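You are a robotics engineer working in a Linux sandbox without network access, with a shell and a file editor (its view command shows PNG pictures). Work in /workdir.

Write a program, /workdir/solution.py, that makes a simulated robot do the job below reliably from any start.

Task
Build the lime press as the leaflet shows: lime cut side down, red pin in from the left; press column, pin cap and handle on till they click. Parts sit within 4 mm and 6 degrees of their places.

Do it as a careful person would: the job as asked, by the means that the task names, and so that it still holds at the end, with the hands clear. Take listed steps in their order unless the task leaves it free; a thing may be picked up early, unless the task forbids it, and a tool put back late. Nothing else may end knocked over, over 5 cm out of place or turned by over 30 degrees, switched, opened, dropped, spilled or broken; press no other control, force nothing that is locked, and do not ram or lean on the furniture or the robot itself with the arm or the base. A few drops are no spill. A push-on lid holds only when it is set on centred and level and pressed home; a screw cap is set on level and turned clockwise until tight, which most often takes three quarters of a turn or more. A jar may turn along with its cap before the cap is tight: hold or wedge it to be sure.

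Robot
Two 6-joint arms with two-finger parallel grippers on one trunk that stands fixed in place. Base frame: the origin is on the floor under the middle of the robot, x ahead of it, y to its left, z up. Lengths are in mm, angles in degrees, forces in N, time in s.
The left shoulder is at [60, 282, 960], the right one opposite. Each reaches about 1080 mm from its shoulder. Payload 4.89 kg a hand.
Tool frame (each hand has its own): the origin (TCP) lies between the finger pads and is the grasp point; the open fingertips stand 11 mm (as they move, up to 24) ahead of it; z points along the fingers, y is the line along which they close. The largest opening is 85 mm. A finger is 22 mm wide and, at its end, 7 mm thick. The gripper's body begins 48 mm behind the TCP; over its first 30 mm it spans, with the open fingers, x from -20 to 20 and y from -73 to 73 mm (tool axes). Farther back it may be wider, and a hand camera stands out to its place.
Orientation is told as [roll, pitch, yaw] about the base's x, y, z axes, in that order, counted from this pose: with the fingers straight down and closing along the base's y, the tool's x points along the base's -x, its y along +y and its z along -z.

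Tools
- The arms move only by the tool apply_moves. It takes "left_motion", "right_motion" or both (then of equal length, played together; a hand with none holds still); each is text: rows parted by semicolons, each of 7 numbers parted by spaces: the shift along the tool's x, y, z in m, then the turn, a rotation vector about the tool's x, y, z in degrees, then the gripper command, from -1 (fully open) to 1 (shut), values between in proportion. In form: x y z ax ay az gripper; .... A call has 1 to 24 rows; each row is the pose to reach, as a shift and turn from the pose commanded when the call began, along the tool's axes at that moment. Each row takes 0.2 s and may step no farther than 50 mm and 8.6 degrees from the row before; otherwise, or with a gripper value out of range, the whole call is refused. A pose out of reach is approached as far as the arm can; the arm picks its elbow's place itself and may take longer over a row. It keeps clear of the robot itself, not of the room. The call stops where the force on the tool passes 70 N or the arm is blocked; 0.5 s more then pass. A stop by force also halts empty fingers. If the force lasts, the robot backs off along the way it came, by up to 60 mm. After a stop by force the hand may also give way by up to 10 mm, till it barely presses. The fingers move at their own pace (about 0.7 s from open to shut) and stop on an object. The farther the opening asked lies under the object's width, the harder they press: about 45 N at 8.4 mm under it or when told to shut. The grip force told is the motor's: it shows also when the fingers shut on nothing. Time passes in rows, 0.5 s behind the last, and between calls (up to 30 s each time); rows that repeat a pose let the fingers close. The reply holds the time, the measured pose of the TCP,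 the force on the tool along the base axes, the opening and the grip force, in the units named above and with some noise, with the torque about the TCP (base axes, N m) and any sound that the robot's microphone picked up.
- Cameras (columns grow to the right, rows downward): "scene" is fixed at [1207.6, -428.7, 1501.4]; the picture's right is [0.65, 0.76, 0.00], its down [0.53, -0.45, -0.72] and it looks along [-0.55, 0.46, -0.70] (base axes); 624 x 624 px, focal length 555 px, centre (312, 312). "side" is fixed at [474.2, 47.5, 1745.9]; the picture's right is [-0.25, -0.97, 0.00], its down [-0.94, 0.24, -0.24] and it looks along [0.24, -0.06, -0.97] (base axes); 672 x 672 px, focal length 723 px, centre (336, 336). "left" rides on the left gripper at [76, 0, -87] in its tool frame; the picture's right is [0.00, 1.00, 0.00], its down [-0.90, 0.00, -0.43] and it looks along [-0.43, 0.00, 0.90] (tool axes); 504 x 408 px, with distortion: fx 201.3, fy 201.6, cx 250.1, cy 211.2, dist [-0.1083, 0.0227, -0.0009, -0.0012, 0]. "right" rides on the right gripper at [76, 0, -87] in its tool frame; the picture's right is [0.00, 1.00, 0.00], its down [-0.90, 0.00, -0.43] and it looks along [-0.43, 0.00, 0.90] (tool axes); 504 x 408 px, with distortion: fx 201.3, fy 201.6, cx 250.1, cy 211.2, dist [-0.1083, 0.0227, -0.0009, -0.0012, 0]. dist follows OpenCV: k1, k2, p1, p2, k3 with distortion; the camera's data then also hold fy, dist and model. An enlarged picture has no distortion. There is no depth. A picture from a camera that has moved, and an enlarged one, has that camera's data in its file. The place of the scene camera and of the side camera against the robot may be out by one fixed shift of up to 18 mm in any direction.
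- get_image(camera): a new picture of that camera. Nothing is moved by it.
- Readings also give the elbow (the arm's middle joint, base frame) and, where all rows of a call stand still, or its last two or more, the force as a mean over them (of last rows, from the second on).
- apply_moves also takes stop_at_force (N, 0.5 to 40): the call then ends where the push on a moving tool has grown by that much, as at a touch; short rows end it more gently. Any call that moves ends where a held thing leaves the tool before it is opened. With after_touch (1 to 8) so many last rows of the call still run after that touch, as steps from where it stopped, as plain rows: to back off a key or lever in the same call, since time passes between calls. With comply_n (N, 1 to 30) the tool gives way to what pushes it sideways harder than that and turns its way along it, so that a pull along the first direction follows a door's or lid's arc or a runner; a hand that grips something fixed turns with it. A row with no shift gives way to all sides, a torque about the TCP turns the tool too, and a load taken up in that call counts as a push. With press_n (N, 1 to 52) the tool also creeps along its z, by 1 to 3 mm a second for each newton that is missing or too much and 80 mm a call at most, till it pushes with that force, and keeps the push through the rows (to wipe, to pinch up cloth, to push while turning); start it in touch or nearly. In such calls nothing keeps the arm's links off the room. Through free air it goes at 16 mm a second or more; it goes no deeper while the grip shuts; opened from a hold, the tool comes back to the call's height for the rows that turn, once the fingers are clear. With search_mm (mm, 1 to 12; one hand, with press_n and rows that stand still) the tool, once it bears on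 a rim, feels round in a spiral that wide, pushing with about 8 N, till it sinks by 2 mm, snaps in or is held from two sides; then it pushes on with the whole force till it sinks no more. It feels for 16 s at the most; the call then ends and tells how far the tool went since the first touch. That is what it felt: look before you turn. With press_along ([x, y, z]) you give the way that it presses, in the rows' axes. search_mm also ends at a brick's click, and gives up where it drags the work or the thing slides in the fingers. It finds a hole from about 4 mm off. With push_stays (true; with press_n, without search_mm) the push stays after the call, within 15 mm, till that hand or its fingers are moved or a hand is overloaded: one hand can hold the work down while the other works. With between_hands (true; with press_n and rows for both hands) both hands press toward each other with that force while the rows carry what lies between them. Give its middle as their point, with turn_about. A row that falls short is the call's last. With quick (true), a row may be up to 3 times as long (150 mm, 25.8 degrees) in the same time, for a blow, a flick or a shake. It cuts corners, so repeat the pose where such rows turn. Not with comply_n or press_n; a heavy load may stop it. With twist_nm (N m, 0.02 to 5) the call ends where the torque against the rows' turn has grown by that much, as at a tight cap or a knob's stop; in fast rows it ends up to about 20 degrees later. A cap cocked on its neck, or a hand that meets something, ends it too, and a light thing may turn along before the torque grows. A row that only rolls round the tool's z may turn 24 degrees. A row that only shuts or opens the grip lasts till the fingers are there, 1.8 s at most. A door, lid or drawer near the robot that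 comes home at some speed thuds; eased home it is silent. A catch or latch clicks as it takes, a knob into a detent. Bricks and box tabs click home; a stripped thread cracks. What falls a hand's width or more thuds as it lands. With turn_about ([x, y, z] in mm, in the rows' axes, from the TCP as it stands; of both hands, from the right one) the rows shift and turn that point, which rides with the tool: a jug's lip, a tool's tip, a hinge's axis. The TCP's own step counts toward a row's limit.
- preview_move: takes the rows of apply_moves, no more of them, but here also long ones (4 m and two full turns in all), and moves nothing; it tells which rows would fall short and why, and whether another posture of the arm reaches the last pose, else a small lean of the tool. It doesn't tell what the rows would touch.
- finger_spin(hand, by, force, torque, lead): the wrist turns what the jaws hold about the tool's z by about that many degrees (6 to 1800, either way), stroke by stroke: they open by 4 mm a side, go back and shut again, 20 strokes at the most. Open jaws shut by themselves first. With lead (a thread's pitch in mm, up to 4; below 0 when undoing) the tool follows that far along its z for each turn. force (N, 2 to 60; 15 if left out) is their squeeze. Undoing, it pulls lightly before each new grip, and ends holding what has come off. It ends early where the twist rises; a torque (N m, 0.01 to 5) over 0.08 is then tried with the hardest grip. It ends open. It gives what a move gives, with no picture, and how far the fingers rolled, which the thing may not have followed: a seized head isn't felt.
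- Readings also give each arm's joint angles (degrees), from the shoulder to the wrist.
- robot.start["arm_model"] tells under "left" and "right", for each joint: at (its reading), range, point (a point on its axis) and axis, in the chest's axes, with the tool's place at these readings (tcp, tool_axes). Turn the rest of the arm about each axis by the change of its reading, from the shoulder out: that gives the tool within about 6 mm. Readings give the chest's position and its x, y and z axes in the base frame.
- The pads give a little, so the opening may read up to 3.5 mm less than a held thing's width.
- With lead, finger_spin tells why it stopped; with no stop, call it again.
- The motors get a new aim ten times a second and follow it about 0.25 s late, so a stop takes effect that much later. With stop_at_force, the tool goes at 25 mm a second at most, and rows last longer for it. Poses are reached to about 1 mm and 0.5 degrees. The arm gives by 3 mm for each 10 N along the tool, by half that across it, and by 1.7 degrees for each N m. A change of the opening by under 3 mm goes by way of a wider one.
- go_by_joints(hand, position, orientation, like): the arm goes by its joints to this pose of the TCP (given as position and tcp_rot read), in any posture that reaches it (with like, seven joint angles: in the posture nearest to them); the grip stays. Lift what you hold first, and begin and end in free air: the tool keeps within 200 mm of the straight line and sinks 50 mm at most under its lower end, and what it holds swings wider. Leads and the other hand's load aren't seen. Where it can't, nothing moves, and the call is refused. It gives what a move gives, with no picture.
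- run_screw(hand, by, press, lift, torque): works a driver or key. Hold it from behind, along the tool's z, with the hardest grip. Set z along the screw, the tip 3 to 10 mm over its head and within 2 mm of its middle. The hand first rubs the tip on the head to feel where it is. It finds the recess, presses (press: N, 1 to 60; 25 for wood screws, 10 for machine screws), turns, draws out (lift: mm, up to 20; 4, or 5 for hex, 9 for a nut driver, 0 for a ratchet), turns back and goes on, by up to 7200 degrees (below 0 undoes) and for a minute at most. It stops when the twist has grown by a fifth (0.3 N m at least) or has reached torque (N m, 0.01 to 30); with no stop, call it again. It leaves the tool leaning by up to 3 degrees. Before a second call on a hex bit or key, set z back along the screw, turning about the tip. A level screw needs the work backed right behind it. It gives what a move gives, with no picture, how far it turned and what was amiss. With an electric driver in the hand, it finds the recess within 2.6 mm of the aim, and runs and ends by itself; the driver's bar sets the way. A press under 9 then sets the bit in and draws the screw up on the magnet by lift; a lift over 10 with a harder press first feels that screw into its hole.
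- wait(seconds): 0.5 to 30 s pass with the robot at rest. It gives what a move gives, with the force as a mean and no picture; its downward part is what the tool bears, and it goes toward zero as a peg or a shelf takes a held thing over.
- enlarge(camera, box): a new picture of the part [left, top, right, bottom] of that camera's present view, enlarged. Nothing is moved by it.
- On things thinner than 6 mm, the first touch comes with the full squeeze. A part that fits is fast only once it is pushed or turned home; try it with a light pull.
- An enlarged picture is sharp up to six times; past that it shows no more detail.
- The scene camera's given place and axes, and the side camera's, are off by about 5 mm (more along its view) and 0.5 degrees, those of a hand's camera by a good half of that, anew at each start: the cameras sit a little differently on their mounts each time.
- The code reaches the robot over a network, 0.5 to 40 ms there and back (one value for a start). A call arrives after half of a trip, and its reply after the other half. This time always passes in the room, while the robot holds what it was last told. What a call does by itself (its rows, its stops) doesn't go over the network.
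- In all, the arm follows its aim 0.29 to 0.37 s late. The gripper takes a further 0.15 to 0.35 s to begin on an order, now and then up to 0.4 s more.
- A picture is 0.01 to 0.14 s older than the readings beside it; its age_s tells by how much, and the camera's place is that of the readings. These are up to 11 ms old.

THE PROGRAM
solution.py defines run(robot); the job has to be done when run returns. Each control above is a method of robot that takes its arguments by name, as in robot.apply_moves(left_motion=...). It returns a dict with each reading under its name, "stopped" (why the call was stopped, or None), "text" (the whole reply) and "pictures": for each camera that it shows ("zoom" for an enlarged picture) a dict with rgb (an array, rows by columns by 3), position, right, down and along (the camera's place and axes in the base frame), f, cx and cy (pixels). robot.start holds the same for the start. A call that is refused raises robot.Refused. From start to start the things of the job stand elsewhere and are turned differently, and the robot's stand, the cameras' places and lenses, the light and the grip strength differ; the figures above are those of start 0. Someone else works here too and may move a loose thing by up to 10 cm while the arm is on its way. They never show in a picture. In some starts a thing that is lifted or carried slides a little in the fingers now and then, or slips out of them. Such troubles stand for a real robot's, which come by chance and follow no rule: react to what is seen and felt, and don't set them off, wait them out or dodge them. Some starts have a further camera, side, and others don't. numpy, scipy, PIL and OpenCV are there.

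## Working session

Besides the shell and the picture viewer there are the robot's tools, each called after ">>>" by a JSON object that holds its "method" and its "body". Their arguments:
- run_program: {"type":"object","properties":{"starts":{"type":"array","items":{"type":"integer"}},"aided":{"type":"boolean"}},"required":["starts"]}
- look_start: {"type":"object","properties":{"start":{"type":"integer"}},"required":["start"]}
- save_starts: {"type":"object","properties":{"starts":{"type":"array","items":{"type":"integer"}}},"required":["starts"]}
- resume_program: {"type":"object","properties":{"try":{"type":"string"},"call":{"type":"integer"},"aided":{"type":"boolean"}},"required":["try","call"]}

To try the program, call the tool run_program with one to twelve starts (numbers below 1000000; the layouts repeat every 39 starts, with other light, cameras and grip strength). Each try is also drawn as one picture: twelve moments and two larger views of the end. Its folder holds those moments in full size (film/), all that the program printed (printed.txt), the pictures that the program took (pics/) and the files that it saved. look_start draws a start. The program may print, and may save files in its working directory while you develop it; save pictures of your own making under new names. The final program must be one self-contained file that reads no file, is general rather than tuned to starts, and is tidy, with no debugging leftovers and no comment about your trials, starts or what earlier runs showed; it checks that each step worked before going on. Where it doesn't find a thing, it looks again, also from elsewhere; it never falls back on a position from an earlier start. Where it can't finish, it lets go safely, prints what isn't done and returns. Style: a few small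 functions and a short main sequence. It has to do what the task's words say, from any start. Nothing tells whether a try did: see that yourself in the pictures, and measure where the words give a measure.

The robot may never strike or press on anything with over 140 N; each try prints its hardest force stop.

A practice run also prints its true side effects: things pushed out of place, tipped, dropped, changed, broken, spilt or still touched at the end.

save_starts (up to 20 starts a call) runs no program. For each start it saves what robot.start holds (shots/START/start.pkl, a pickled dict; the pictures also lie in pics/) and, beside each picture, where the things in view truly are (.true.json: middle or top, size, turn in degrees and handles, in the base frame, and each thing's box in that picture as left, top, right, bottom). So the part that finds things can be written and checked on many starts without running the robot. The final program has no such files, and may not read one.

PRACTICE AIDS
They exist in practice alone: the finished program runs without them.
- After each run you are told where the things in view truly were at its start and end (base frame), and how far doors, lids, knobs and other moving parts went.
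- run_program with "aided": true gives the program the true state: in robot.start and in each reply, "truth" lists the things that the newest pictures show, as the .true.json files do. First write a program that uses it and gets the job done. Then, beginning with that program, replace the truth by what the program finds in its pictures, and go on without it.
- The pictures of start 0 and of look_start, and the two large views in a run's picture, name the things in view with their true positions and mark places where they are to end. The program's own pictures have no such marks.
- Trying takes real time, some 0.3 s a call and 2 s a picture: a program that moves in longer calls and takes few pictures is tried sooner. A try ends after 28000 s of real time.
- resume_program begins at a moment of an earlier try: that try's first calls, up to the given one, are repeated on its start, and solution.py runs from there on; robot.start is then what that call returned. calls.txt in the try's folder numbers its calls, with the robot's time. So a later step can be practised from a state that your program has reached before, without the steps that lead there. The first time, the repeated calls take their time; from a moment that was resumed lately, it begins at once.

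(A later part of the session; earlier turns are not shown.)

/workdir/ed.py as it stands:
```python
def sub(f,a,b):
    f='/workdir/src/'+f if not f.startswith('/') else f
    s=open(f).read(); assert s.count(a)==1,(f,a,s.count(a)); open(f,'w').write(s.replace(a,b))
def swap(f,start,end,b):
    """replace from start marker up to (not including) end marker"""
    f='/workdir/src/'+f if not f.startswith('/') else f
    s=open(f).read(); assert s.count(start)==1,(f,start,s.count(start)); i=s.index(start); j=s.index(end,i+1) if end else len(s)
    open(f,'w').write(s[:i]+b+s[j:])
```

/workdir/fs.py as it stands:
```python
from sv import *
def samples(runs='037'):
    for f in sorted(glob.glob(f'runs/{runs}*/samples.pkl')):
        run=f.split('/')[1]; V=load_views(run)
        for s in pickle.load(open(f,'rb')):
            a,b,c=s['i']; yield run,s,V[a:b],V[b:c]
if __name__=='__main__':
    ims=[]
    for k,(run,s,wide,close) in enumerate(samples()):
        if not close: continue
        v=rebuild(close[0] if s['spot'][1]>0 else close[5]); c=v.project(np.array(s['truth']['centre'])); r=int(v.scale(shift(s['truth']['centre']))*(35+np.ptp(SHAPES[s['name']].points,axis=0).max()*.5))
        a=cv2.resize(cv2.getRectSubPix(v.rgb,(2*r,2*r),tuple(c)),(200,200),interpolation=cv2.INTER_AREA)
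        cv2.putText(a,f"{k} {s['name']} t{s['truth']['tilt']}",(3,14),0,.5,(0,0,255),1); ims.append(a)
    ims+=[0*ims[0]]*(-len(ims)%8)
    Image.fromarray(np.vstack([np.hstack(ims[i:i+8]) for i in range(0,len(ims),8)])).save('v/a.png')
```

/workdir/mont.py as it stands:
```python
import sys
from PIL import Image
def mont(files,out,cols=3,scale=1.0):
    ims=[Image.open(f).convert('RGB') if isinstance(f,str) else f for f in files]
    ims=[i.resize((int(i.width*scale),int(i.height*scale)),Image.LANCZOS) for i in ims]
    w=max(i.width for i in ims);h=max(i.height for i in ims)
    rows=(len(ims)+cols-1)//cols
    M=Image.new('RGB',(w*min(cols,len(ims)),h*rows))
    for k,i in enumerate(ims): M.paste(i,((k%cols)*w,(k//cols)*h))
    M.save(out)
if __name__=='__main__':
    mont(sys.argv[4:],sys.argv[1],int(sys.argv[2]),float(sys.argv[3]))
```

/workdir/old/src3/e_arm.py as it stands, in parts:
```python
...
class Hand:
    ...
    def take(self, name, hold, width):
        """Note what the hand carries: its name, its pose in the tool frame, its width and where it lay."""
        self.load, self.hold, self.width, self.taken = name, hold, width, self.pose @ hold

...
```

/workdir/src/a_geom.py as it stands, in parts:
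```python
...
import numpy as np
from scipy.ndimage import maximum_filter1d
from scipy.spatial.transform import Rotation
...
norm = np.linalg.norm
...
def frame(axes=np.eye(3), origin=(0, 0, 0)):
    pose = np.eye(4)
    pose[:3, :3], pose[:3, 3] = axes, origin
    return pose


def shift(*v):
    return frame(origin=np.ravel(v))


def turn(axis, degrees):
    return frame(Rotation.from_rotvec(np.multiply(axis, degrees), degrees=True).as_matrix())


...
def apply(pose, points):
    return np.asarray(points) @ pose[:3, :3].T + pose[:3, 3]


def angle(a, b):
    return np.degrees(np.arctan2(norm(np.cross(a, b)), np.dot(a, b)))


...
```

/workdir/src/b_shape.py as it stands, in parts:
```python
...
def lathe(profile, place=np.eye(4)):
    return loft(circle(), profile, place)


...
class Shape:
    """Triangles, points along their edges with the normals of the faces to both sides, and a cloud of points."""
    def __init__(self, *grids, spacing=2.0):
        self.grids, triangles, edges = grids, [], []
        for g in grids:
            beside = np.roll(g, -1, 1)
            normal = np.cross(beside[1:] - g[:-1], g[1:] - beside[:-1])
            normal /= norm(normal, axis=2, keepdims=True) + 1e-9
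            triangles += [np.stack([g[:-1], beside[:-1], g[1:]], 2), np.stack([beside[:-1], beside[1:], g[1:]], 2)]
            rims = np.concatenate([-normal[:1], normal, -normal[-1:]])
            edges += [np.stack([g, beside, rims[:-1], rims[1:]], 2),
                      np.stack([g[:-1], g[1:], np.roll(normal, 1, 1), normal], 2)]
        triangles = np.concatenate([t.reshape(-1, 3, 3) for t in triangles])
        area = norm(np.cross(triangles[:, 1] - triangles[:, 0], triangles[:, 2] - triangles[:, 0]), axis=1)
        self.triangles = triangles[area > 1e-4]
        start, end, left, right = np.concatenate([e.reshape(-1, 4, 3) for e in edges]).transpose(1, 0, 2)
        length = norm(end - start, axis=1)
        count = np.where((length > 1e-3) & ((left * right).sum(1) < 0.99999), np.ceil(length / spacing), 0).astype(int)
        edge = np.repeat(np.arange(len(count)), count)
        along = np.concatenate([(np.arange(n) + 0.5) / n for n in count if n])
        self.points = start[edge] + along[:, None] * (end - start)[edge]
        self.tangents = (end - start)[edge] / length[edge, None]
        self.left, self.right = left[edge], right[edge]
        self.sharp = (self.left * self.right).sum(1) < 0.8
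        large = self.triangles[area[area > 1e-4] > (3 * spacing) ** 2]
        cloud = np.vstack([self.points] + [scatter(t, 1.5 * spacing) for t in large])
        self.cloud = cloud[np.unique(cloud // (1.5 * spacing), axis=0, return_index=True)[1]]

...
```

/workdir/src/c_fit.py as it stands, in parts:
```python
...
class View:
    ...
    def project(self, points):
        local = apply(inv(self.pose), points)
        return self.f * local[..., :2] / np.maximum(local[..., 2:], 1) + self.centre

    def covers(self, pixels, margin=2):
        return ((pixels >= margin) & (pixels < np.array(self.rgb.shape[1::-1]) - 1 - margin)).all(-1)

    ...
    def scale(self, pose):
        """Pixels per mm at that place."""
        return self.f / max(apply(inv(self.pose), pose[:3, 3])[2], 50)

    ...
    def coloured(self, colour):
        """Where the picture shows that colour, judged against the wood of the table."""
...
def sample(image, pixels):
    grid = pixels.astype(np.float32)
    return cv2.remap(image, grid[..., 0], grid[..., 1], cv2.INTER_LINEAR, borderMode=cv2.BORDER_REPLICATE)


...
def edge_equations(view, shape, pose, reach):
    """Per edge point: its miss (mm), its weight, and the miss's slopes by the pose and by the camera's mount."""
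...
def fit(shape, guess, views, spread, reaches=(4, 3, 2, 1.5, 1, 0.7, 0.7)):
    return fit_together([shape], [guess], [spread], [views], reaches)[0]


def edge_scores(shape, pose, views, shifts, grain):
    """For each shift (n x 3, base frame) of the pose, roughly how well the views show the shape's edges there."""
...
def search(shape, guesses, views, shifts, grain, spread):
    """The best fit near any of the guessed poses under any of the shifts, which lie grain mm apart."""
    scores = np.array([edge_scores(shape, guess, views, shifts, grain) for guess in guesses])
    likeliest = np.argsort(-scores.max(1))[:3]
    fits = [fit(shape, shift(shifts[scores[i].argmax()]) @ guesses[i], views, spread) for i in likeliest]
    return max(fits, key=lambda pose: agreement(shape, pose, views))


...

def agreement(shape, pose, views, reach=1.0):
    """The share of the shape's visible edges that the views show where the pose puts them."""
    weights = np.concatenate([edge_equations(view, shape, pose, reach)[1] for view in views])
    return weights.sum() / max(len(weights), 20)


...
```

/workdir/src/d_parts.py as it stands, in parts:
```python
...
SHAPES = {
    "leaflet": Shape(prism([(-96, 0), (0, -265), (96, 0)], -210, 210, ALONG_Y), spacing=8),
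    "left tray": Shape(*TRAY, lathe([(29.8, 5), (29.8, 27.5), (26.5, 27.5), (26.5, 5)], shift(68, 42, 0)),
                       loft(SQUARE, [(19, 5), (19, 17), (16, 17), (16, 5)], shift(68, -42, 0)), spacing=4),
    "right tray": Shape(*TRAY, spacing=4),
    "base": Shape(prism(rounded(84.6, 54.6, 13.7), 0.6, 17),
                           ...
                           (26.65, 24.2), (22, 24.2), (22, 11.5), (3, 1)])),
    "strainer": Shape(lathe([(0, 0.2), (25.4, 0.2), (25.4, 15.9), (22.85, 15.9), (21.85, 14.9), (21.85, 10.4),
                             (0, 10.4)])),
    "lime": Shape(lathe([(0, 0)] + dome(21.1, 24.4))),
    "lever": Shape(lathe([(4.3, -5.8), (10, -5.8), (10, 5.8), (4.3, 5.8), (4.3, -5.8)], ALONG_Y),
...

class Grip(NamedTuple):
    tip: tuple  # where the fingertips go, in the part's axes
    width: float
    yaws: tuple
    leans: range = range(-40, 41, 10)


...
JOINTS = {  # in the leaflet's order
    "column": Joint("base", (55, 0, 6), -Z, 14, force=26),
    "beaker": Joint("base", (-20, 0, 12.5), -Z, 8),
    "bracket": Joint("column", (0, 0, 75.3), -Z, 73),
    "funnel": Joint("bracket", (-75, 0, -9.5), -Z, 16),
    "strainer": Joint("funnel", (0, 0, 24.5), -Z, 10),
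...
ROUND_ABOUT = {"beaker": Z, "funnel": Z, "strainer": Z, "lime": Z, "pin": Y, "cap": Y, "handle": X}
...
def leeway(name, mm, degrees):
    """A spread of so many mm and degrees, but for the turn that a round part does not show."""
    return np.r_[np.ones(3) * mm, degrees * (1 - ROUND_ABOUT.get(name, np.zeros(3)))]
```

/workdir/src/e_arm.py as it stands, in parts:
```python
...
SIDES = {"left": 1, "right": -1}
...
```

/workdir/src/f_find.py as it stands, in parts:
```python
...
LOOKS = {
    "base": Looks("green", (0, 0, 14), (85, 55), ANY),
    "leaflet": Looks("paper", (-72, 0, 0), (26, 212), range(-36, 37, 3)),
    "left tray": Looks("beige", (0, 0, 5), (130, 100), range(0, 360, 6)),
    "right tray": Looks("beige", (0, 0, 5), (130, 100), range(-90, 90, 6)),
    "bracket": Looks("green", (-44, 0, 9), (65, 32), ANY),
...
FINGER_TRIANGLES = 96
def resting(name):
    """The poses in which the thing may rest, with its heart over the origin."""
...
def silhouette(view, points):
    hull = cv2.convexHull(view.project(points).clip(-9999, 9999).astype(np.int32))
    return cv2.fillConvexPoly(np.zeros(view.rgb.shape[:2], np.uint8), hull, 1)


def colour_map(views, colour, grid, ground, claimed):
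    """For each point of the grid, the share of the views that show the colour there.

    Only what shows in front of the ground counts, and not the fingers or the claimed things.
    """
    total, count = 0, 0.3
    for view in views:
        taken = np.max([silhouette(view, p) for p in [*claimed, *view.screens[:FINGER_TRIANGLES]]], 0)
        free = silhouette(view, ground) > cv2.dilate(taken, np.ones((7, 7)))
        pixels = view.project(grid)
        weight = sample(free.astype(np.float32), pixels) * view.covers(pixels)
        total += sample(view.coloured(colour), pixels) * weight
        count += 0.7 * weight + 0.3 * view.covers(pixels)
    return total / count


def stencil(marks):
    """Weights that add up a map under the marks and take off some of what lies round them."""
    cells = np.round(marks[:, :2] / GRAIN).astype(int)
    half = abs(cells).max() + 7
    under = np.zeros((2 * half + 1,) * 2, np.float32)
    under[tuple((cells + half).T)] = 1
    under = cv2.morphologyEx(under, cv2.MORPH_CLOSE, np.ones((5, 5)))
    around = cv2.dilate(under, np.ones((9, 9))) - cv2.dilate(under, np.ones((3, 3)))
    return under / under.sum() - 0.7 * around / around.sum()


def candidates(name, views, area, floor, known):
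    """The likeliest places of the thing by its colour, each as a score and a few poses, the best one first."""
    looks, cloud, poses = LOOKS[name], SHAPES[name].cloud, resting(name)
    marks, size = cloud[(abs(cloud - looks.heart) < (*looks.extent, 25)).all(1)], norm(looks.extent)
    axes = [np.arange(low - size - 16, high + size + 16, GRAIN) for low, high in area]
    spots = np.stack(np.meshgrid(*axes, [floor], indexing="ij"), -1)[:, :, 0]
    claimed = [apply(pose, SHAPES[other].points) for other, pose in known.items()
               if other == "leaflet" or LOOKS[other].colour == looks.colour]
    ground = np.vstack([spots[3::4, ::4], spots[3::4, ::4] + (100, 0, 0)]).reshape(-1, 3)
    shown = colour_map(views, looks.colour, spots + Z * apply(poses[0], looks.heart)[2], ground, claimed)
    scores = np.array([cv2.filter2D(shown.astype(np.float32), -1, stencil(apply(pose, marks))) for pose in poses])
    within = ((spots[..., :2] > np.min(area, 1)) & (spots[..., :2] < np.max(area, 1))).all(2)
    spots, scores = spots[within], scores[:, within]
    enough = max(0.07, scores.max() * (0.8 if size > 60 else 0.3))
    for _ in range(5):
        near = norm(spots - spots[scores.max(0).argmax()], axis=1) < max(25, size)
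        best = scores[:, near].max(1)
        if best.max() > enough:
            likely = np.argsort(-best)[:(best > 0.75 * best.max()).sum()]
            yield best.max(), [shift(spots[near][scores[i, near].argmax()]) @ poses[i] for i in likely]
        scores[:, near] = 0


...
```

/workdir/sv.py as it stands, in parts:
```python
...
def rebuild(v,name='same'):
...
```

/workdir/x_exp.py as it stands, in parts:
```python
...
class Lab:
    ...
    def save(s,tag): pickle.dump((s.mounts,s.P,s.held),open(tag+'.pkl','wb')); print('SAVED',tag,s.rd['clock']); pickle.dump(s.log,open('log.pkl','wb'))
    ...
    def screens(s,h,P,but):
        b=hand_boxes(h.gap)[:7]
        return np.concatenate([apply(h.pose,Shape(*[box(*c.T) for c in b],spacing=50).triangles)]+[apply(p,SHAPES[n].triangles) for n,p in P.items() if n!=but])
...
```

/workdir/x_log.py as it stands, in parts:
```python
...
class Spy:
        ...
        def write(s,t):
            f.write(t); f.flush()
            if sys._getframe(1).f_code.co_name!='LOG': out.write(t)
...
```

View /workdir/v/a.png

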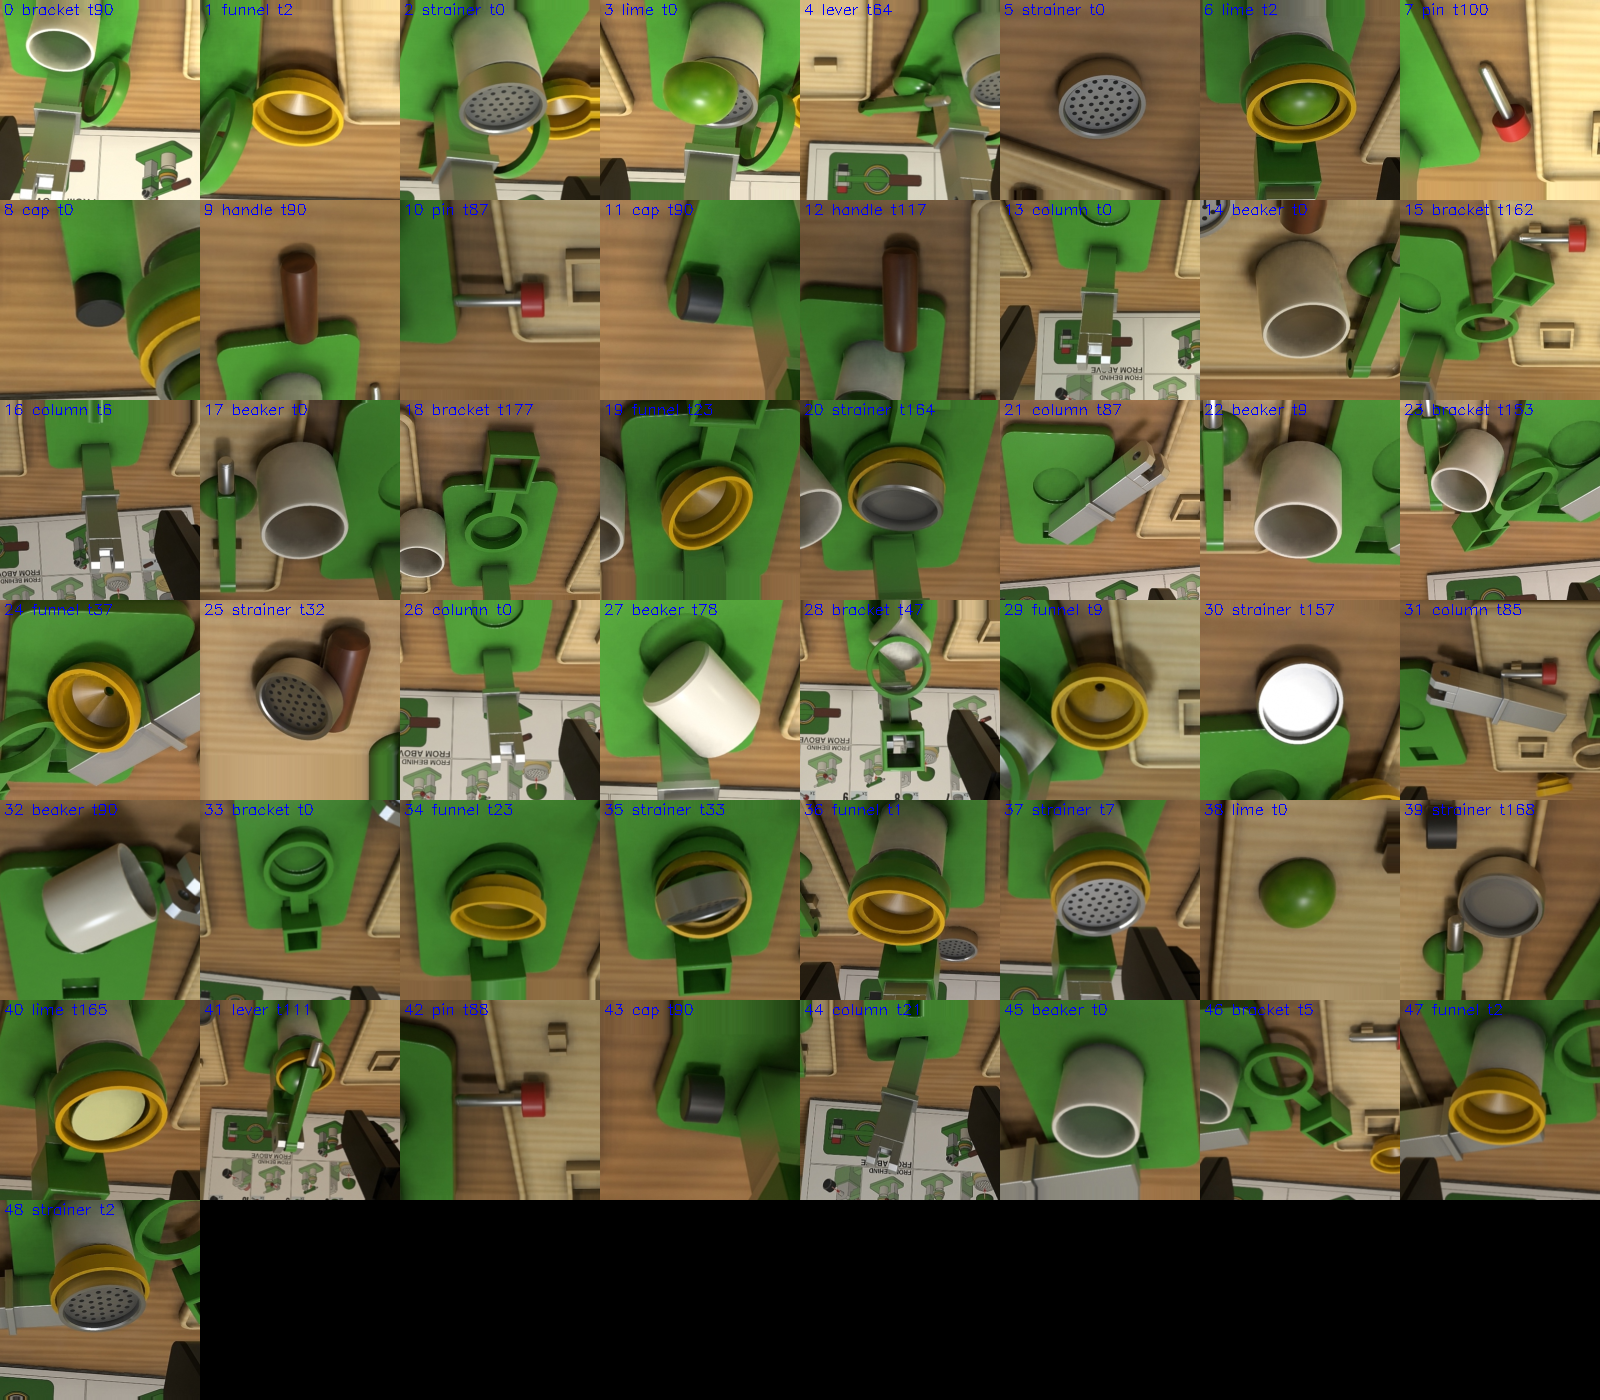

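```bash
cd /workdir && cat > ft.py <<'EOF'
from fs import *
import dev,time,sys
dev.LOG=lambda *a:None
from scipy.ndimage import gaussian_filter
def middle(name):
    p=SHAPES[name].points; return (p.min(0)+p.max(0))/2
def attitudes(name):
    axis=ROUND_ABOUT.get(name,Z if name=='column' else X)
    level=frame(Rotation.align_vectors([X],[axis])[0].as_matrix())@shift(-middle(name))
    rolls=[0] if name in ROUND_ABOUT else range(0,180 if name=='column' else 360,30)
    pitches=range(-90,91,15) if name in ROUND_ABOUT else range(-90,16,15) if name=='column' else range(-45,46,15)
    return [turn(Z,a)@turn(Y,p)@turn(X,r)@level for p in pitches for r in rolls for a in np.arange(0,360,360/max(1,round(24*np.cos(np.radians(p)))))]
def colour_volume(name,views,grid,known):
    colour=LOOKS[name].colour
    claimed=[apply(p,SHAPES[o].points) for o,p in known.items() if o=='leaflet' or LOOKS[o].colour==colour]
    total,count=0,1
    for v in views:
        taken=cv2.dilate(np.max([silhouette(v,p) for p in [*claimed,*v.screens[:FINGER_TRIANGLES]]],0),np.ones((7,7)))
        px=v.project(grid); cov=v.covers(px)
        total+=sample(np.where(taken,0.45*v.coloured(colour),v.coloured(colour)).astype(np.float32),px)*cov; count=count+cov
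    return total/count
def blobs(name,views,known,table,lost):
    x,y,_=np.mean([known[s+' tray'][:3,3] for s in SIDES],0)
    axes=[np.arange(x-190,x+280,5),np.arange(y-520,y+520,5),table+np.arange(5,150,5)]
    grid=np.stack(np.meshgrid(*axes,indexing='ij'),-1)
    V=colour_volume(name,views,grid.reshape(len(axes[0]),-1,3),known).reshape(grid.shape[:3])
    V=gaussian_filter(V**2,1.2,mode='nearest')
    out=[]
    for _ in range(3):
        i=np.unravel_index(V.argmax(),V.shape); out.append((V[i],grid[i])); V[norm(grid-grid[i],axis=3)<70]=0
    return out
def known_of(s,v):
    k={n:p for n,p in v['things'].items()}
    return k
if __name__=='__main__':
  for k,(run,s,wide,close) in enumerate(samples()):
    views=[rebuild(v) for v in wide]; known=known_of(s,wide[0]); t0=time.time()
    c=np.array(s['truth']['centre'])
    print(k,s['name'],s['truth']['tilt'],'drop d',(c-s['lost'][:3,3]).round(0),' | '.join('%.2f %3.0f'%(sc,norm(p-c)) for sc,p in blobs(s['name'],views,known,740,s['lost'])),'%.0fs'%(time.time()-t0))
EOF
timeout 570 python3 ft.py
```

```text
0 bracket 90 drop d [  38.   24. -144.] 0.71 179 | 0.63  45 | 0.58 158 2s
1 funnel 2 drop d [  20.    3. -140.] 0.50  25 | 0.15  95 | 0.10 420 2s
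2 strainer 0 drop d [  1.  -1. -33.] 0.73 292 | 0.72 344 | 0.71 301 2s
3 lime 0 drop d [-17.  -7. -35.] 0.71 278 | 0.63 166 | 0.57 287 1s
4 lever 64 drop d [   9.  -51. -152.] 0.71 159 | 0.64  77 | 0.56 214 2s
5 strainer 0 drop d [  -8. -132. -117.] 0.73 375 | 0.68  12 | 0.68 398 2s
6 lime 2 drop d [  0.   4. -23.] 0.71 434 | 0.63 379 | 0.51 422 2s
7 pin 100 drop d [ -10.   -7. -151.] 0.08  24 | 0.04 159 | 0.03 343 2s
8 cap 0 drop d [   1.   -3. -111.] 0.13 261 | 0.11 215 | 0.07  15 2s
9 handle 90 drop d [ -37.    6. -121.] 0.52   2 | 0.29 347 | 0.12  73 2s
10 pin 87 drop d [ -14.   13. -140.] 0.22  19 | 0.05 119 | 0.04  71 1s
11 cap 90 drop d [  -1.  -15. -108.] 0.09  11 | 0.05 197 | 0.04 268 2s
12 handle 117 drop d [ -10.   21. -110.] 0.45  12 | 0.35 379 | 0.09  72 2s
13 column 0 drop d [-1.  0. 60.] 0.73 293 | 0.73 200 | 0.73 331 2s
14 beaker 0 drop d [  4. -49. -25.] 0.73 482 | 0.73 357 | 0.73 535 2s
15 bracket 162 drop d [ -73.   93. -150.] 0.67  28 | 0.57 307 | 0.54 249 2s
16 column 6 drop d [ 5. -0. 59.] 0.73 218 | 0.73 256 | 0.69 161 2s
17 beaker 0 drop d [ -5. -37.  -6.] 0.73 286 | 0.73 378 | 0.70  22 2s
18 bracket 177 drop d [-120.   -6. -148.] 0.69 363 | 0.51 352 | 0.48 308 2s
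19 funnel 23 drop d [-11.  -9. -53.] 0.52  31 | 0.38  41 | 0.16 103 2s
20 strainer 164 drop d [-14.  -4. -56.] 0.74  81 | 0.73 301 | 0.73 337 2s
21 column 87 drop d [-74.  51.   6.] 0.73 256 | 0.73 319 | 0.72 247 2s
22 beaker 9 drop d [  5. -52. -10.] 0.73 325 | 0.73 401 | 0.72  20 1s
23 bracket 153 drop d [ -18.  -61. -138.] 0.71  40 | 0.70 187 | 0.55 193 1s
24 funnel 37 drop d [-10.   5. -53.] 0.56  24 | 0.16  53 | 0.13 104 1s
25 strainer 32 drop d [-18. -46. -19.] 0.73 490 | 0.73 570 | 0.72 493 2s
26 column 0 drop d [-1. -1. 58.] 0.73 136 | 0.73 240 | 0.73 264 2s
27 beaker 78 drop d [19. 11. 22.] 0.76   9 | 0.73 190 | 0.73 275 2s
28 bracket 47 drop d [-48.  -3. -36.] 0.70 232 | 0.61  37 | 0.57 193 2s
29 funnel 9 drop d [  5.  49. -87.] 0.43  14 | 0.10  77 | 0.06  64 2s
30 strainer 157 drop d [ -87.   14. -108.] 0.73 298 | 0.73 366 | 0.73 402 2s
31 column 85 drop d [-87.  23. -14.] 0.73 406 | 0.73 311 | 0.73 362 2s
32 beaker 90 drop d [-58.   7.  13.] 0.73 366 | 0.73 360 | 0.73 344 1s
33 bracket 0 drop d [ -31.   -2. -121.] 0.70 238 | 0.67 221 | 0.56 263 1s
34 funnel 23 drop d [  9.   1. -57.] 0.57  34 | 0.55  41 | 0.12 107 1s
35 strainer 33 drop d [  4.  -5. -57.] 0.73 304 | 0.73 309 | 0.72 280 2s
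36 funnel 1 drop d [-3. -3.  2.] 0.48  22 | 0.16  51 | 0.09 103 2s
37 strainer 7 drop d [-8. -3. -7.] 0.73 368 | 0.72 318 | 0.72 324 2s
38 lime 0 drop d [  15. -101.  -44.] 0.72  12 | 0.70 294 | 0.56 459 2s
39 strainer 168 drop d [ -30. -122. -102.] 0.72   9 | 0.44 714 | 0.43 635 2s
40 lime 165 drop d [  2.  -5. -29.] 0.15 168 | 0.14 121 | 0.14 268 2s
41 lever 111 drop d [-59.  11. -44.] 0.14 118 | 0.14  60 | 0.14 264 1s
42 pin 88 drop d [-66.  13. -47.] 0.36  24 | 0.06 140 | 0.02  66 2s
43 cap 90 drop d [  -2.  -10. -111.] 0.07   2 | 0.03 568 | 0.03 536 2s
44 column 21 drop d [ 11. -21.  63.] 0.73 292 | 0.71 200 | 0.70 351 2s
45 beaker 0 drop d [ 0.  1. 17.] 0.73 350 | 0.71 274 | 0.70 133 2s
46 bracket 5 drop d [ -38.    9. -136.] 0.60 291 | 0.57 274 | 0.53  26 2s
47 funnel 2 drop d [ -0.  -0. -17.] 0.30  19 | 0.12  87 | 0.08  90 2s
48 strainer 2 drop d [  1.  -1. -20.] 0.73 346 | 0.67 399 | 0.65  81 2s
```

```bash
cd /workdir && cat > ft.py <<'EOF'
from fs import *
import dev,time,sys
dev.LOG=lambda *a:None
cv2.setNumThreads(1)
from scipy.ndimage import gaussian_filter
def middle(name):
    p=SHAPES[name].points; return (p.min(0)+p.max(0))/2
def attitudes(name):
    axis=ROUND_ABOUT.get(name,Z if name=='column' else X)
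    level=frame(Rotation.align_vectors([X],[axis])[0].as_matrix())@shift(-middle(name))
    rolls=[0] if name in ROUND_ABOUT else range(0,180 if name=='column' else 360,30)
    pitches=range(-90,91,15) if name in ROUND_ABOUT else range(-90,16,15) if name=='column' else range(-45,46,15)
    return [turn(Z,a)@turn(Y,p)@turn(X,r)@level for p in pitches for r in rolls for a in np.arange(0,360,360/max(1,round(24*np.cos(np.radians(p)))))]
def colour_volume(name,views,grid,known):
    colour=LOOKS[name].colour
    claimed=[apply(p,SHAPES[o].points) for o,p in known.items() if o=='leaflet' or LOOKS[o].colour==colour]
    total,count=0,1
    for v in views:
        taken=cv2.dilate(np.max([silhouette(v,p) for p in [*claimed,*v.screens[:FINGER_TRIANGLES]]],0),np.ones((7,7)))
        px=v.project(grid); cov=v.covers(px)
        total+=sample(np.where(taken,0.45*v.coloured(colour),v.coloured(colour)).astype(np.float32),px)*cov; count=count+cov
    return total/count
def tumbled(name,views,spot,reach,table,known,dbg=None):
    shape=SHAPES[name]; size=np.ptp(shape.points,axis=0).max(); grain=3 if size<55 else 4
    pad=size/2+2*grain
    low=np.array([spot[0]-reach-pad,spot[1]-reach-pad,table-pad])
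    axes=[np.arange(a,b,grain) for a,b in zip(low,(spot[0]+reach+pad,spot[1]+reach+pad,table+150+pad))]
    grid=np.stack(np.meshgrid(*axes,indexing='ij'),-1)
    V=colour_volume(name,views,grid.reshape(len(axes[0]),-1,3),known).reshape(grid.shape[:3])
    V[grid[...,2]<table-grain]=-2
    ok=(norm(grid[...,:2]-spot[:2],axis=3)<reach)&(grid[...,2]>table+4)&(grid[...,2]<table+150)
    near=gaussian_filter(V.clip(0),0.15*size/grain)*ok
    cells=np.argsort(-near.ravel())[:6000]
    looks=LOOKS[name]; marks=shape.cloud if name!='pin' else shape.cloud[shape.cloud[:,1]>0]
    marks=marks[np.random.default_rng(0).permutation(len(marks))[:60]]
    strides=np.array([V.shape[1]*V.shape[2],V.shape[2],1]); flat=V.ravel().astype(np.float32); spots=grid.reshape(-1,3)[cells]
    A=attitudes(name); t0=time.time()
    C=np.array([flat.take(cells[:,None]+np.round(apply(a,marks)/grain).astype(int)@strides,mode='clip').mean(1) for a in A])
    t1=time.time()
    opts=[]
    near=sorted(views,key=lambda v:norm(v.pose[:3,3]-spot))[:NV]
    for i in np.argsort(-C.max(1))[:250]:
        top=np.argsort(-C[i])[:400]; pose=shift(spots[top[0]])@A[i]
        e=edge_scores(shape,pose,near,spots[top]-spots[top[0]],grain)
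        sc=e*C[i,top].clip(0)**0.5; j=sc.argmax()
        opts.append((sc[j],shift(spots[top[j]])@A[i],C[i,top[j]]))
    opts.sort(key=lambda o:-o[0]); t2=time.time()
    res=[]
    for sc,pose,c in opts[:12]:
        p=fit(shape,pose,near,leeway(name,6,15),(6,5,4,3,3,2,2,1.5,1,1))
        res.append((agreement(shape,p,views,1.5),c,p))
    res.sort(key=lambda r:-r[0]*max(r[1],0)**.5)
    return res,(t1-t0,t2-t1,time.time()-t2)
NV=12
def tilt_of(name,p):
    ax={'pin':Y,'cap':Y,'handle':X,'lever':X}.get(name,Z); return angle(p[:3,:3]@ax,Z)
def known_of(s,v,run):
    return dict(v['things'])
def one(a):
    k,mode=a; run,s,wide,close=S[k]; name=s['name']; c=np.array(s['truth']['centre'])
    V=close if mode=='c' else wide
    if not V: return ''
    views=[rebuild(v,name) for v in V]; known=V[0]['things']
    size=np.ptp(SHAPES[name].points,axis=0).max()
    spot,reach=(s['spot'],20+size/4) if mode=='c' else (apply(s['lost'],middle(name)),150)
    res,T=tumbled(name,views,spot,reach,740,known)
    pickle.dump(res,open(f'/tmp/res_{mode}{k}.pkl','wb'))
    return f"{k} {name} t{s['truth']['tilt']} "+' | '.join('%.2f c%.2f d%.0f t%.0f'%(a,cc,norm(apply(p,middle(name))-c),tilt_of(name,p)) for a,cc,p in res[:3])+' best d%.0f'%min(norm(apply(p,middle(name))-c) for a,cc,p in res)+' T %.0f %.0f %.0f'%T
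S=list(samples())
if __name__=='__main__':
    from multiprocessing import Pool
    for o in Pool(2).imap(one,[(int(k),sys.argv[1]) for k in sys.argv[2:] or range(len(S))]): print(o,flush=True)
EOF
OMP_NUM_THREADS=1 OPENBLAS_NUM_THREADS=1 timeout 570 python3 ft.py c 0 1 2 3 4 7 8 9 13 15 21 27 28 31
```

```text
0 bracket t90 0.33 c0.54 d2 t91 | 0.23 c0.58 d7 t88 | 0.22 c0.60 d6 t94 best d2 T 2 21 8
1 funnel t2 0.75 c0.54 d1 t2 | 0.46 c0.61 d13 t176 | 0.41 c0.58 d9 t172 best d1 T 0 15 7
2 strainer t0 0.70 c0.44 d1 t179 | 0.68 c0.41 d1 t1 | 0.69 c0.34 d1 t1 best d0 T 0 17 6
3 lime t0 0.69 c0.48 d2 t3 | 0.69 c0.48 d2 t2 | 0.69 c0.48 d2 t3 best d2 T 0 15 4
4 lever t64 0.31 c0.46 d3 t118 | 0.22 c0.44 d58 t53 | 0.23 c0.43 d23 t104 best d3 T 2 22 8
7 pin t100 0.53 c0.40 d1 t76 | 0.51 c0.42 d1 t78 | 0.47 c0.38 d3 t83 best d1 T 0 16 4
8 cap t0 0.77 c0.25 d1 t179 | 0.77 c0.24 d1 t180 | 0.77 c0.23 d1 t180 best d1 T 0 24 8
9 handle t90 0.49 c0.49 d0 t89 | 0.49 c0.44 d0 t89 | 0.48 c0.46 d1 t89 best d0 T 0 18 8
13 column t0 0.21 c0.43 d80 t104 | 0.19 c0.39 d81 t105 | 0.19 c0.30 d57 t60 best d49 T 1 44 15
15 bracket t162 0.35 c0.67 d3 t172 | 0.36 c0.61 d4 t150 | 0.33 c0.65 d4 t166 best d2 T 4 35 14
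21 column t87 0.54 c0.55 d1 t86 | 0.54 c0.53 d1 t86 | 0.43 c0.58 d1 t85 best d1 T 2 45 24
27 beaker t78 0.60 c0.74 d1 t78 | 0.60 c0.74 d1 t102 | 0.60 c0.72 d1 t102 best d1 T 0 23 10
28 bracket t47 0.58 c0.57 d1 t47 | 0.41 c0.45 d23 t133 | 0.28 c0.54 d3 t47 best d1 T 5 56 22
31 column t85 0.46 c0.60 d0 t85 | 0.41 c0.61 d1 t95 | 0.33 c0.63 d3 t79 best d0 T 3 44 14
```

```bash
cd /workdir && python3 - <<'EOF'
from fs import *
S=list(samples()); ims=[]
for k in (20,30,39,35,5,8,11,9):
    run,s,wide,close=S[k]
    for j in (0,1,3,7):
        v=rebuild(close[j]); c=v.project(np.array(s['truth']['centre'])); r=int(v.scale(shift(s['truth']['centre']))*(8+np.ptp(SHAPES[s['name']].points,axis=0).max()*.5))
        ims.append(cv2.resize(cv2.getRectSubPix(v.rgb,(2*r,2*r),tuple(c)),(190,190),interpolation=cv2.INTER_AREA))
Image.fromarray(np.vstack([np.hstack(ims[i:i+8]) for i in range(0,len(ims),8)])).save('v/a.png')
EOF
```

```text
(no output)
```

View /workdir/v/a.png

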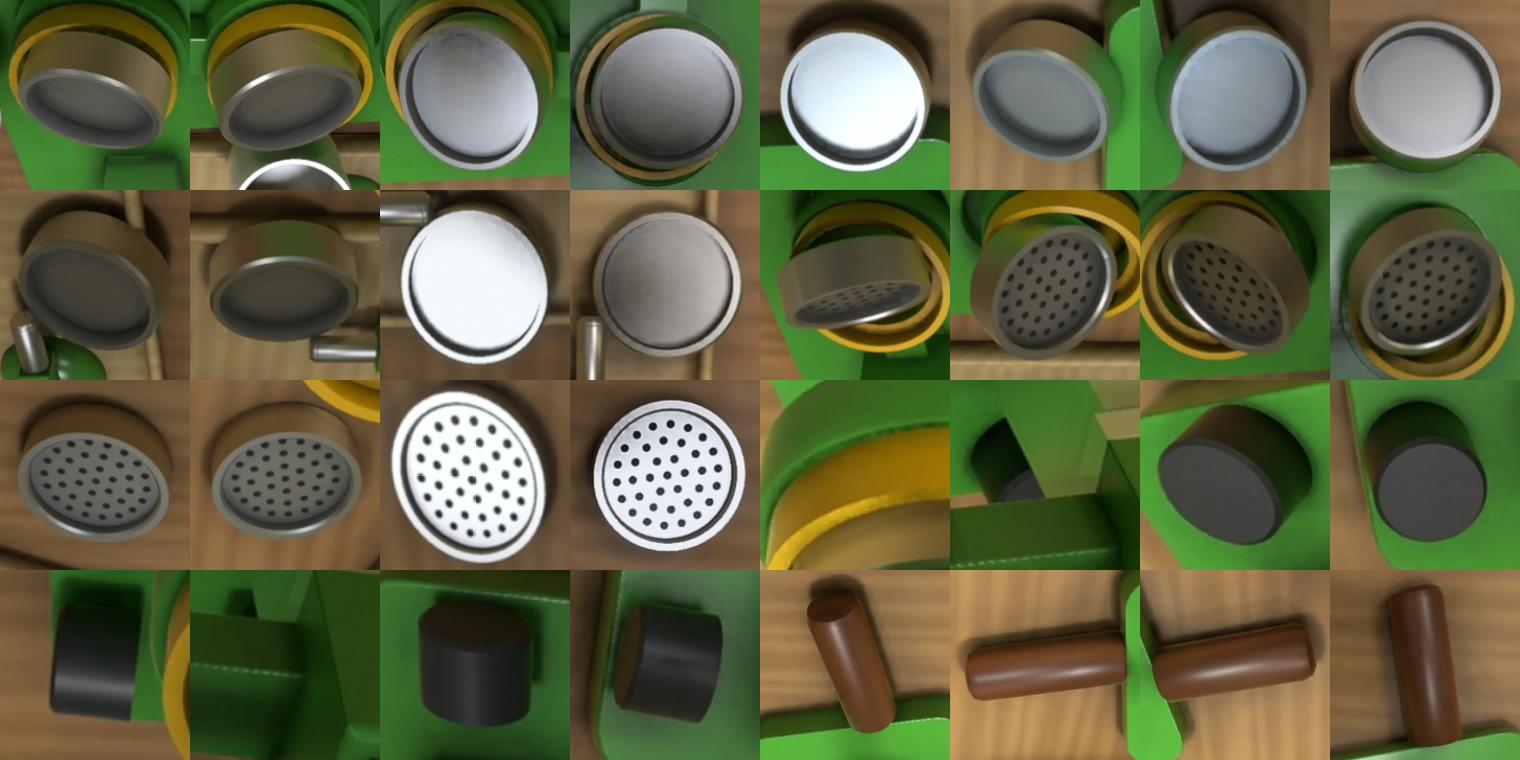

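```bash
cd /workdir && cat > /tmp/p.py <<'EOF'
from ed import *
sub('a_geom.py','import maximum_filter1d','import gaussian_filter, maximum_filter1d')
sub('b_shape.py','''        large = self''','''        self.middle, self.size = (self.points.min(0) + self.points.max(0)) / 2, np.ptp(self.points, axis=0).max()
        large = self''')
swap('d_parts.py','    "strainer": Shape(lathe','    "lime": Shape','''    "strainer": Shape(lathe([(0, 5.7), (21.85, 5.7), (21.85, 1.2), (22.85, 0.2), (25.4, 0.2), (25.4, 15.9),
                             (22.85, 15.9), (21.85, 14.9), (21.85, 10.4), (0, 10.4)])),
''')
sub('d_parts.py','''}


class Grip''','''}
TELLTALES = {  # what one end shows and the other does not: the strainer's holes, or a bore
    "strainer": Shape(*SHAPES["strainer"].grids, *[lathe([(r, 10.5), (r, 10.7)]) for r in (5, 8, 11, 14, 17)]),
    **{name: SHAPES[name] for name in ("beaker", "cap", "handle")},
}


class Grip''')
sub('c_fit.py','''def agreement(shape, pose, views, reach=1.0):
    """The share of the shape's visible edges that the views show where the pose puts them."""
    weights = np.concatenate([edge_equations(view, shape, pose, reach)[1] for view in views])
''','''def edge_support(shape, pose, views, reach=1.0):
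    """For each of the shape's visible edge points, how well the views show it where the pose puts it (0 to 1)."""
    return np.concatenate([edge_equations(view, shape, pose, reach)[1] for view in views])


def agreement(shape, pose, views, reach=1.0):
    weights = edge_support(shape, pose, views, reach)
''')
swap('f_find.py','def colour_map','def stencil','''def colour_map(views, colour, grid, ground, claimed, doubt=0):
    """For each point of the grid, the share of the views that show the colour there.

    Only what shows in front of the ground counts; on the fingers or the claimed things it counts by the doubt.
    """
    total, count = 0, 0.3
    for view in views:
        taken = np.max([silhouette(view, p) for p in [*claimed, *view.screens[:FINGER_TRIANGLES]]], 0)
        free = silhouette(view, ground) > cv2.dilate(taken, np.ones((7, 7)))
        pixels = view.project(grid)
        weight = sample(free.astype(np.float32), pixels) * view.covers(pixels)
        total += sample(view.coloured(colour), pixels) * np.maximum(weight, doubt * view.covers(pixels))
        count += np.maximum(0.7 * weight + 0.3 * view.covers(pixels), np.sign(doubt) * view.covers(pixels))
    return total / count


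def colour_marks(name):
    """Points on the thing that show its colour."""
    cloud, looks = SHAPES[name].cloud, LOOKS[name]
    return cloud[(abs(cloud - looks.heart) < (*looks.extent, 25)).all(1)]


def lookalikes(name, known):
    """The points of each known thing that shows this thing's colour."""
    return [apply(pose, SHAPES[other].points) for other, pose in known.items()
            if other == "leaflet" or LOOKS[other].colour == LOOKS[name].colour]


''')
sub('f_find.py','''    looks, cloud, poses = LOOKS[name], SHAPES[name].cloud, resting(name)
    marks, size = cloud[(abs(cloud - looks.heart) < (*looks.extent, 25)).all(1)], norm(looks.extent)
''','''    looks, poses, claimed = LOOKS[name], resting(name), lookalikes(name, known)
    marks, size = colour_marks(name), norm(looks.extent)
''')
sub('f_find.py','''    claimed = [apply(pose, SHAPES[other].points) for other, pose in known.items()
               if other == "leaflet" or LOOKS[other].colour == looks.colour]
''','')
open('src/f_find.py','a').write('''

def attitudes(name):
    """The ways in which a fallen part may lie, some 15 degrees apart, with its middle at the origin."""
    axis = ROUND_ABOUT.get(name, Z if name == "column" else X)
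    level = frame(Rotation.align_vectors([X], [axis])[0].as_matrix()) @ shift(-SHAPES[name].middle)
    pitches, rolls = range(-45, 46, 15), range(0, 360, 30)
    if name in ROUND_ABOUT or name == "column":
        pitches, rolls = range(-90, 91, 15), (0,) if name in ROUND_ABOUT else (0, 90)
    return [turn(Z, yaw) @ turn(Y, pitch) @ turn(X, roll) @ level for pitch in pitches for roll in rolls
            for yaw in np.linspace(0, 360, int(24 * np.cos(np.radians(pitch))) + 1, endpoint=False)]


def end_for_end(name, pose):
    across = X if name == "cap" else Y
    return pose @ shift(SHAPES[name].middle) @ turn(across, 180) @ shift(-SHAPES[name].middle)


class ColourVolume:
    """How much the views show a thing's colour at each point over the table, within reach of a spot on it."""

    def __init__(self, name, views, spot, reach, known):
        size, marks = SHAPES[name].size, colour_marks(name)
        self.grain, self.marks, rim = 3 if size < 55 else 4, marks[::len(marks) // 60 + 1], size / 2 + 10
        axes = [np.arange(-reach - rim, reach + rim, self.grain)] * 2 + [np.arange(-rim, 150 + rim, self.grain)]
        grid = np.stack(np.meshgrid(*axes, indexing="ij"), -1)
        points = spot + grid.reshape(len(grid), -1, 3)
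        shown = colour_map(views, LOOKS[name].colour, points, points[::4, ::7].reshape(-1, 3), lookalikes(name, known), 0.45)
        shown = np.where(grid[..., 2] < -self.grain, -2, shown.reshape(grid.shape[:3]))
        within = (norm(grid[..., :2], axis=3) < reach) & (abs(grid[..., 2] - 77) < 73)
        likely = np.argsort(-(gaussian_filter(shown.clip(0), 0.15 * size / self.grain) * within).ravel())[:6000]
        self.origin, self.shown, self.middles = points[0, 0], shown.ravel(), points.reshape(-1, 3)[likely]
        self.strides = np.array([shown[0].size, shown[0, 0].size, 1])

    def scores(self, pose, shifts=np.zeros((1, 3))):
        """For each shift of the pose, how much of the thing shows its colour there."""
        cells = [np.round(p / self.grain).astype(int) @ self.strides for p in (apply(pose, self.marks) - self.origin, shifts)]
        return self.shown.take(np.add.outer(*cells), mode="clip").mean(0).clip(0)


def find_fallen(name, views, spot, reach, known, guesses):
    """The pose, however it lies, that the views show the part in: within reach of the spot, or near a guess."""
    shape, colours = SHAPES[name], ColourVolume(name, views, spot, reach, known)
    shifts, likely = colours.middles - colours.middles[0], []
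    poses = [shift(colours.middles[0]) @ attitude for attitude in attitudes(name)]
    for pose in sorted(poses, key=lambda pose: -colours.scores(pose, shifts).max())[:250]:
        colour = colours.scores(pose, shifts)
        best = np.argsort(-colour)[:400]
        scores = edge_scores(shape, shift(shifts[best[0]]) @ pose, views, shifts[best] - shifts[best[0]], colours.grain)
        scores *= colour[best] ** 0.5
        likely.append((scores.max(), shift(shifts[best[scores.argmax()]]) @ pose))
    poses = guesses + [pose for _, pose in sorted(likely, key=lambda pair: -pair[0])[:12]]
    for keep in (4, 1):
        poses = [fit(shape, pose, views, leeway(name, 6, 15), (6, 5, 4, 3, 3, 2, 2, 1.5, 1, 1)) for pose in poses]
        poses = sorted(poses, key=lambda p: -agreement(shape, p, views, 1.5) * (0.1 + colours.scores(p)[0]) ** 0.5)[:keep]
    if name in TELLTALES:
        poses += [fit(shape, end_for_end(name, poses[0]), views, leeway(name, 1, 1), (1, 1, 0.7))]
    return max(poses, key=lambda pose: (edge_support(TELLTALES.get(name, shape), pose, views, 0.7) - 0.2).sum())
''')
EOF
PYTHONPATH=. python3 /tmp/p.py
cat > ft.py <<'EOF'
from fs import *
import dev,time,sys
dev.LOG=lambda *a:None
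cv2.setNumThreads(1)
def tilt_of(name,p):
    ax={'pin':Y,'cap':Y,'handle':X,'lever':X}.get(name,Z); return angle(p[:3,:3]@ax,Z)
def in_joint(name,known,views):
    j=JOINTS[name]
    if j.parent not in known: return []
    seat_=known[j.parent]@shift(j.place); way=known[j.parent][:3,:3]@j.way
    tilts=[seat_@turn(X,a)@turn(Y,b) for a in range(-18,19,6) for b in range(-18,19,6)]
    return [search(SHAPES[name],tilts,views,np.outer(np.arange(0,j.stroke+6,3),-way),3,leeway(name,4,8))]
def one(a):
    k,mode=a; run,s,wide,close=S[k]; name=s['name']; c=np.array(s['truth']['centre']); sh=SHAPES[name]
    V=close if mode=='c' else wide
    if not V: return ''
    views=[rebuild(v,name) for v in V]; known=V[0]['things']; t0=time.time()
    spot,reach=(s['spot'],20+sh.size/4) if mode=='c' else (apply(s['lost'],sh.middle),150)
    p=find_fallen(name,views,np.r_[spot[:2],740],reach,known,in_joint(name,known,views))
    pickle.dump(p,open(f'/tmp/res_{mode}{k}.pkl','wb')); ex=''
    if name in TELLTALES: ex=' ends %s'%[round((edge_support(TELLTALES[name],q,views,0.7)-0.2).sum()) for q in (p,fit(sh, end_for_end(name, p), views, leeway(name, 1, 1), (1, 1, 0.7)))]
    return f"{k} {name} t{s['truth']['tilt']} "+'agree %.2f d%.0f t%.0f'%(agreement(sh,p,views),norm(apply(p,sh.middle)-c),tilt_of(name,p))+ex+' T %.0f'%(time.time()-t0)
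S=list(samples())
if __name__=='__main__':
    from multiprocessing import Pool
    for o in Pool(2).imap(one,[(int(k),sys.argv[1]) for k in sys.argv[2:] or range(len(S))]): print(o,flush=True)
EOF
export OMP_NUM_THREADS=1 OPENBLAS_NUM_THREADS=1; (python3 ft.py c > /tmp/c.txt 2>&1; python3 ft.py w > /tmp/w.txt 2>&1) & sleep 100; cat /tmp/c.txt
```

```text
0 bracket t90 agree 0.53 d1 t90 T 75
1 funnel t2 agree 0.68 d1 t2 T 45
```

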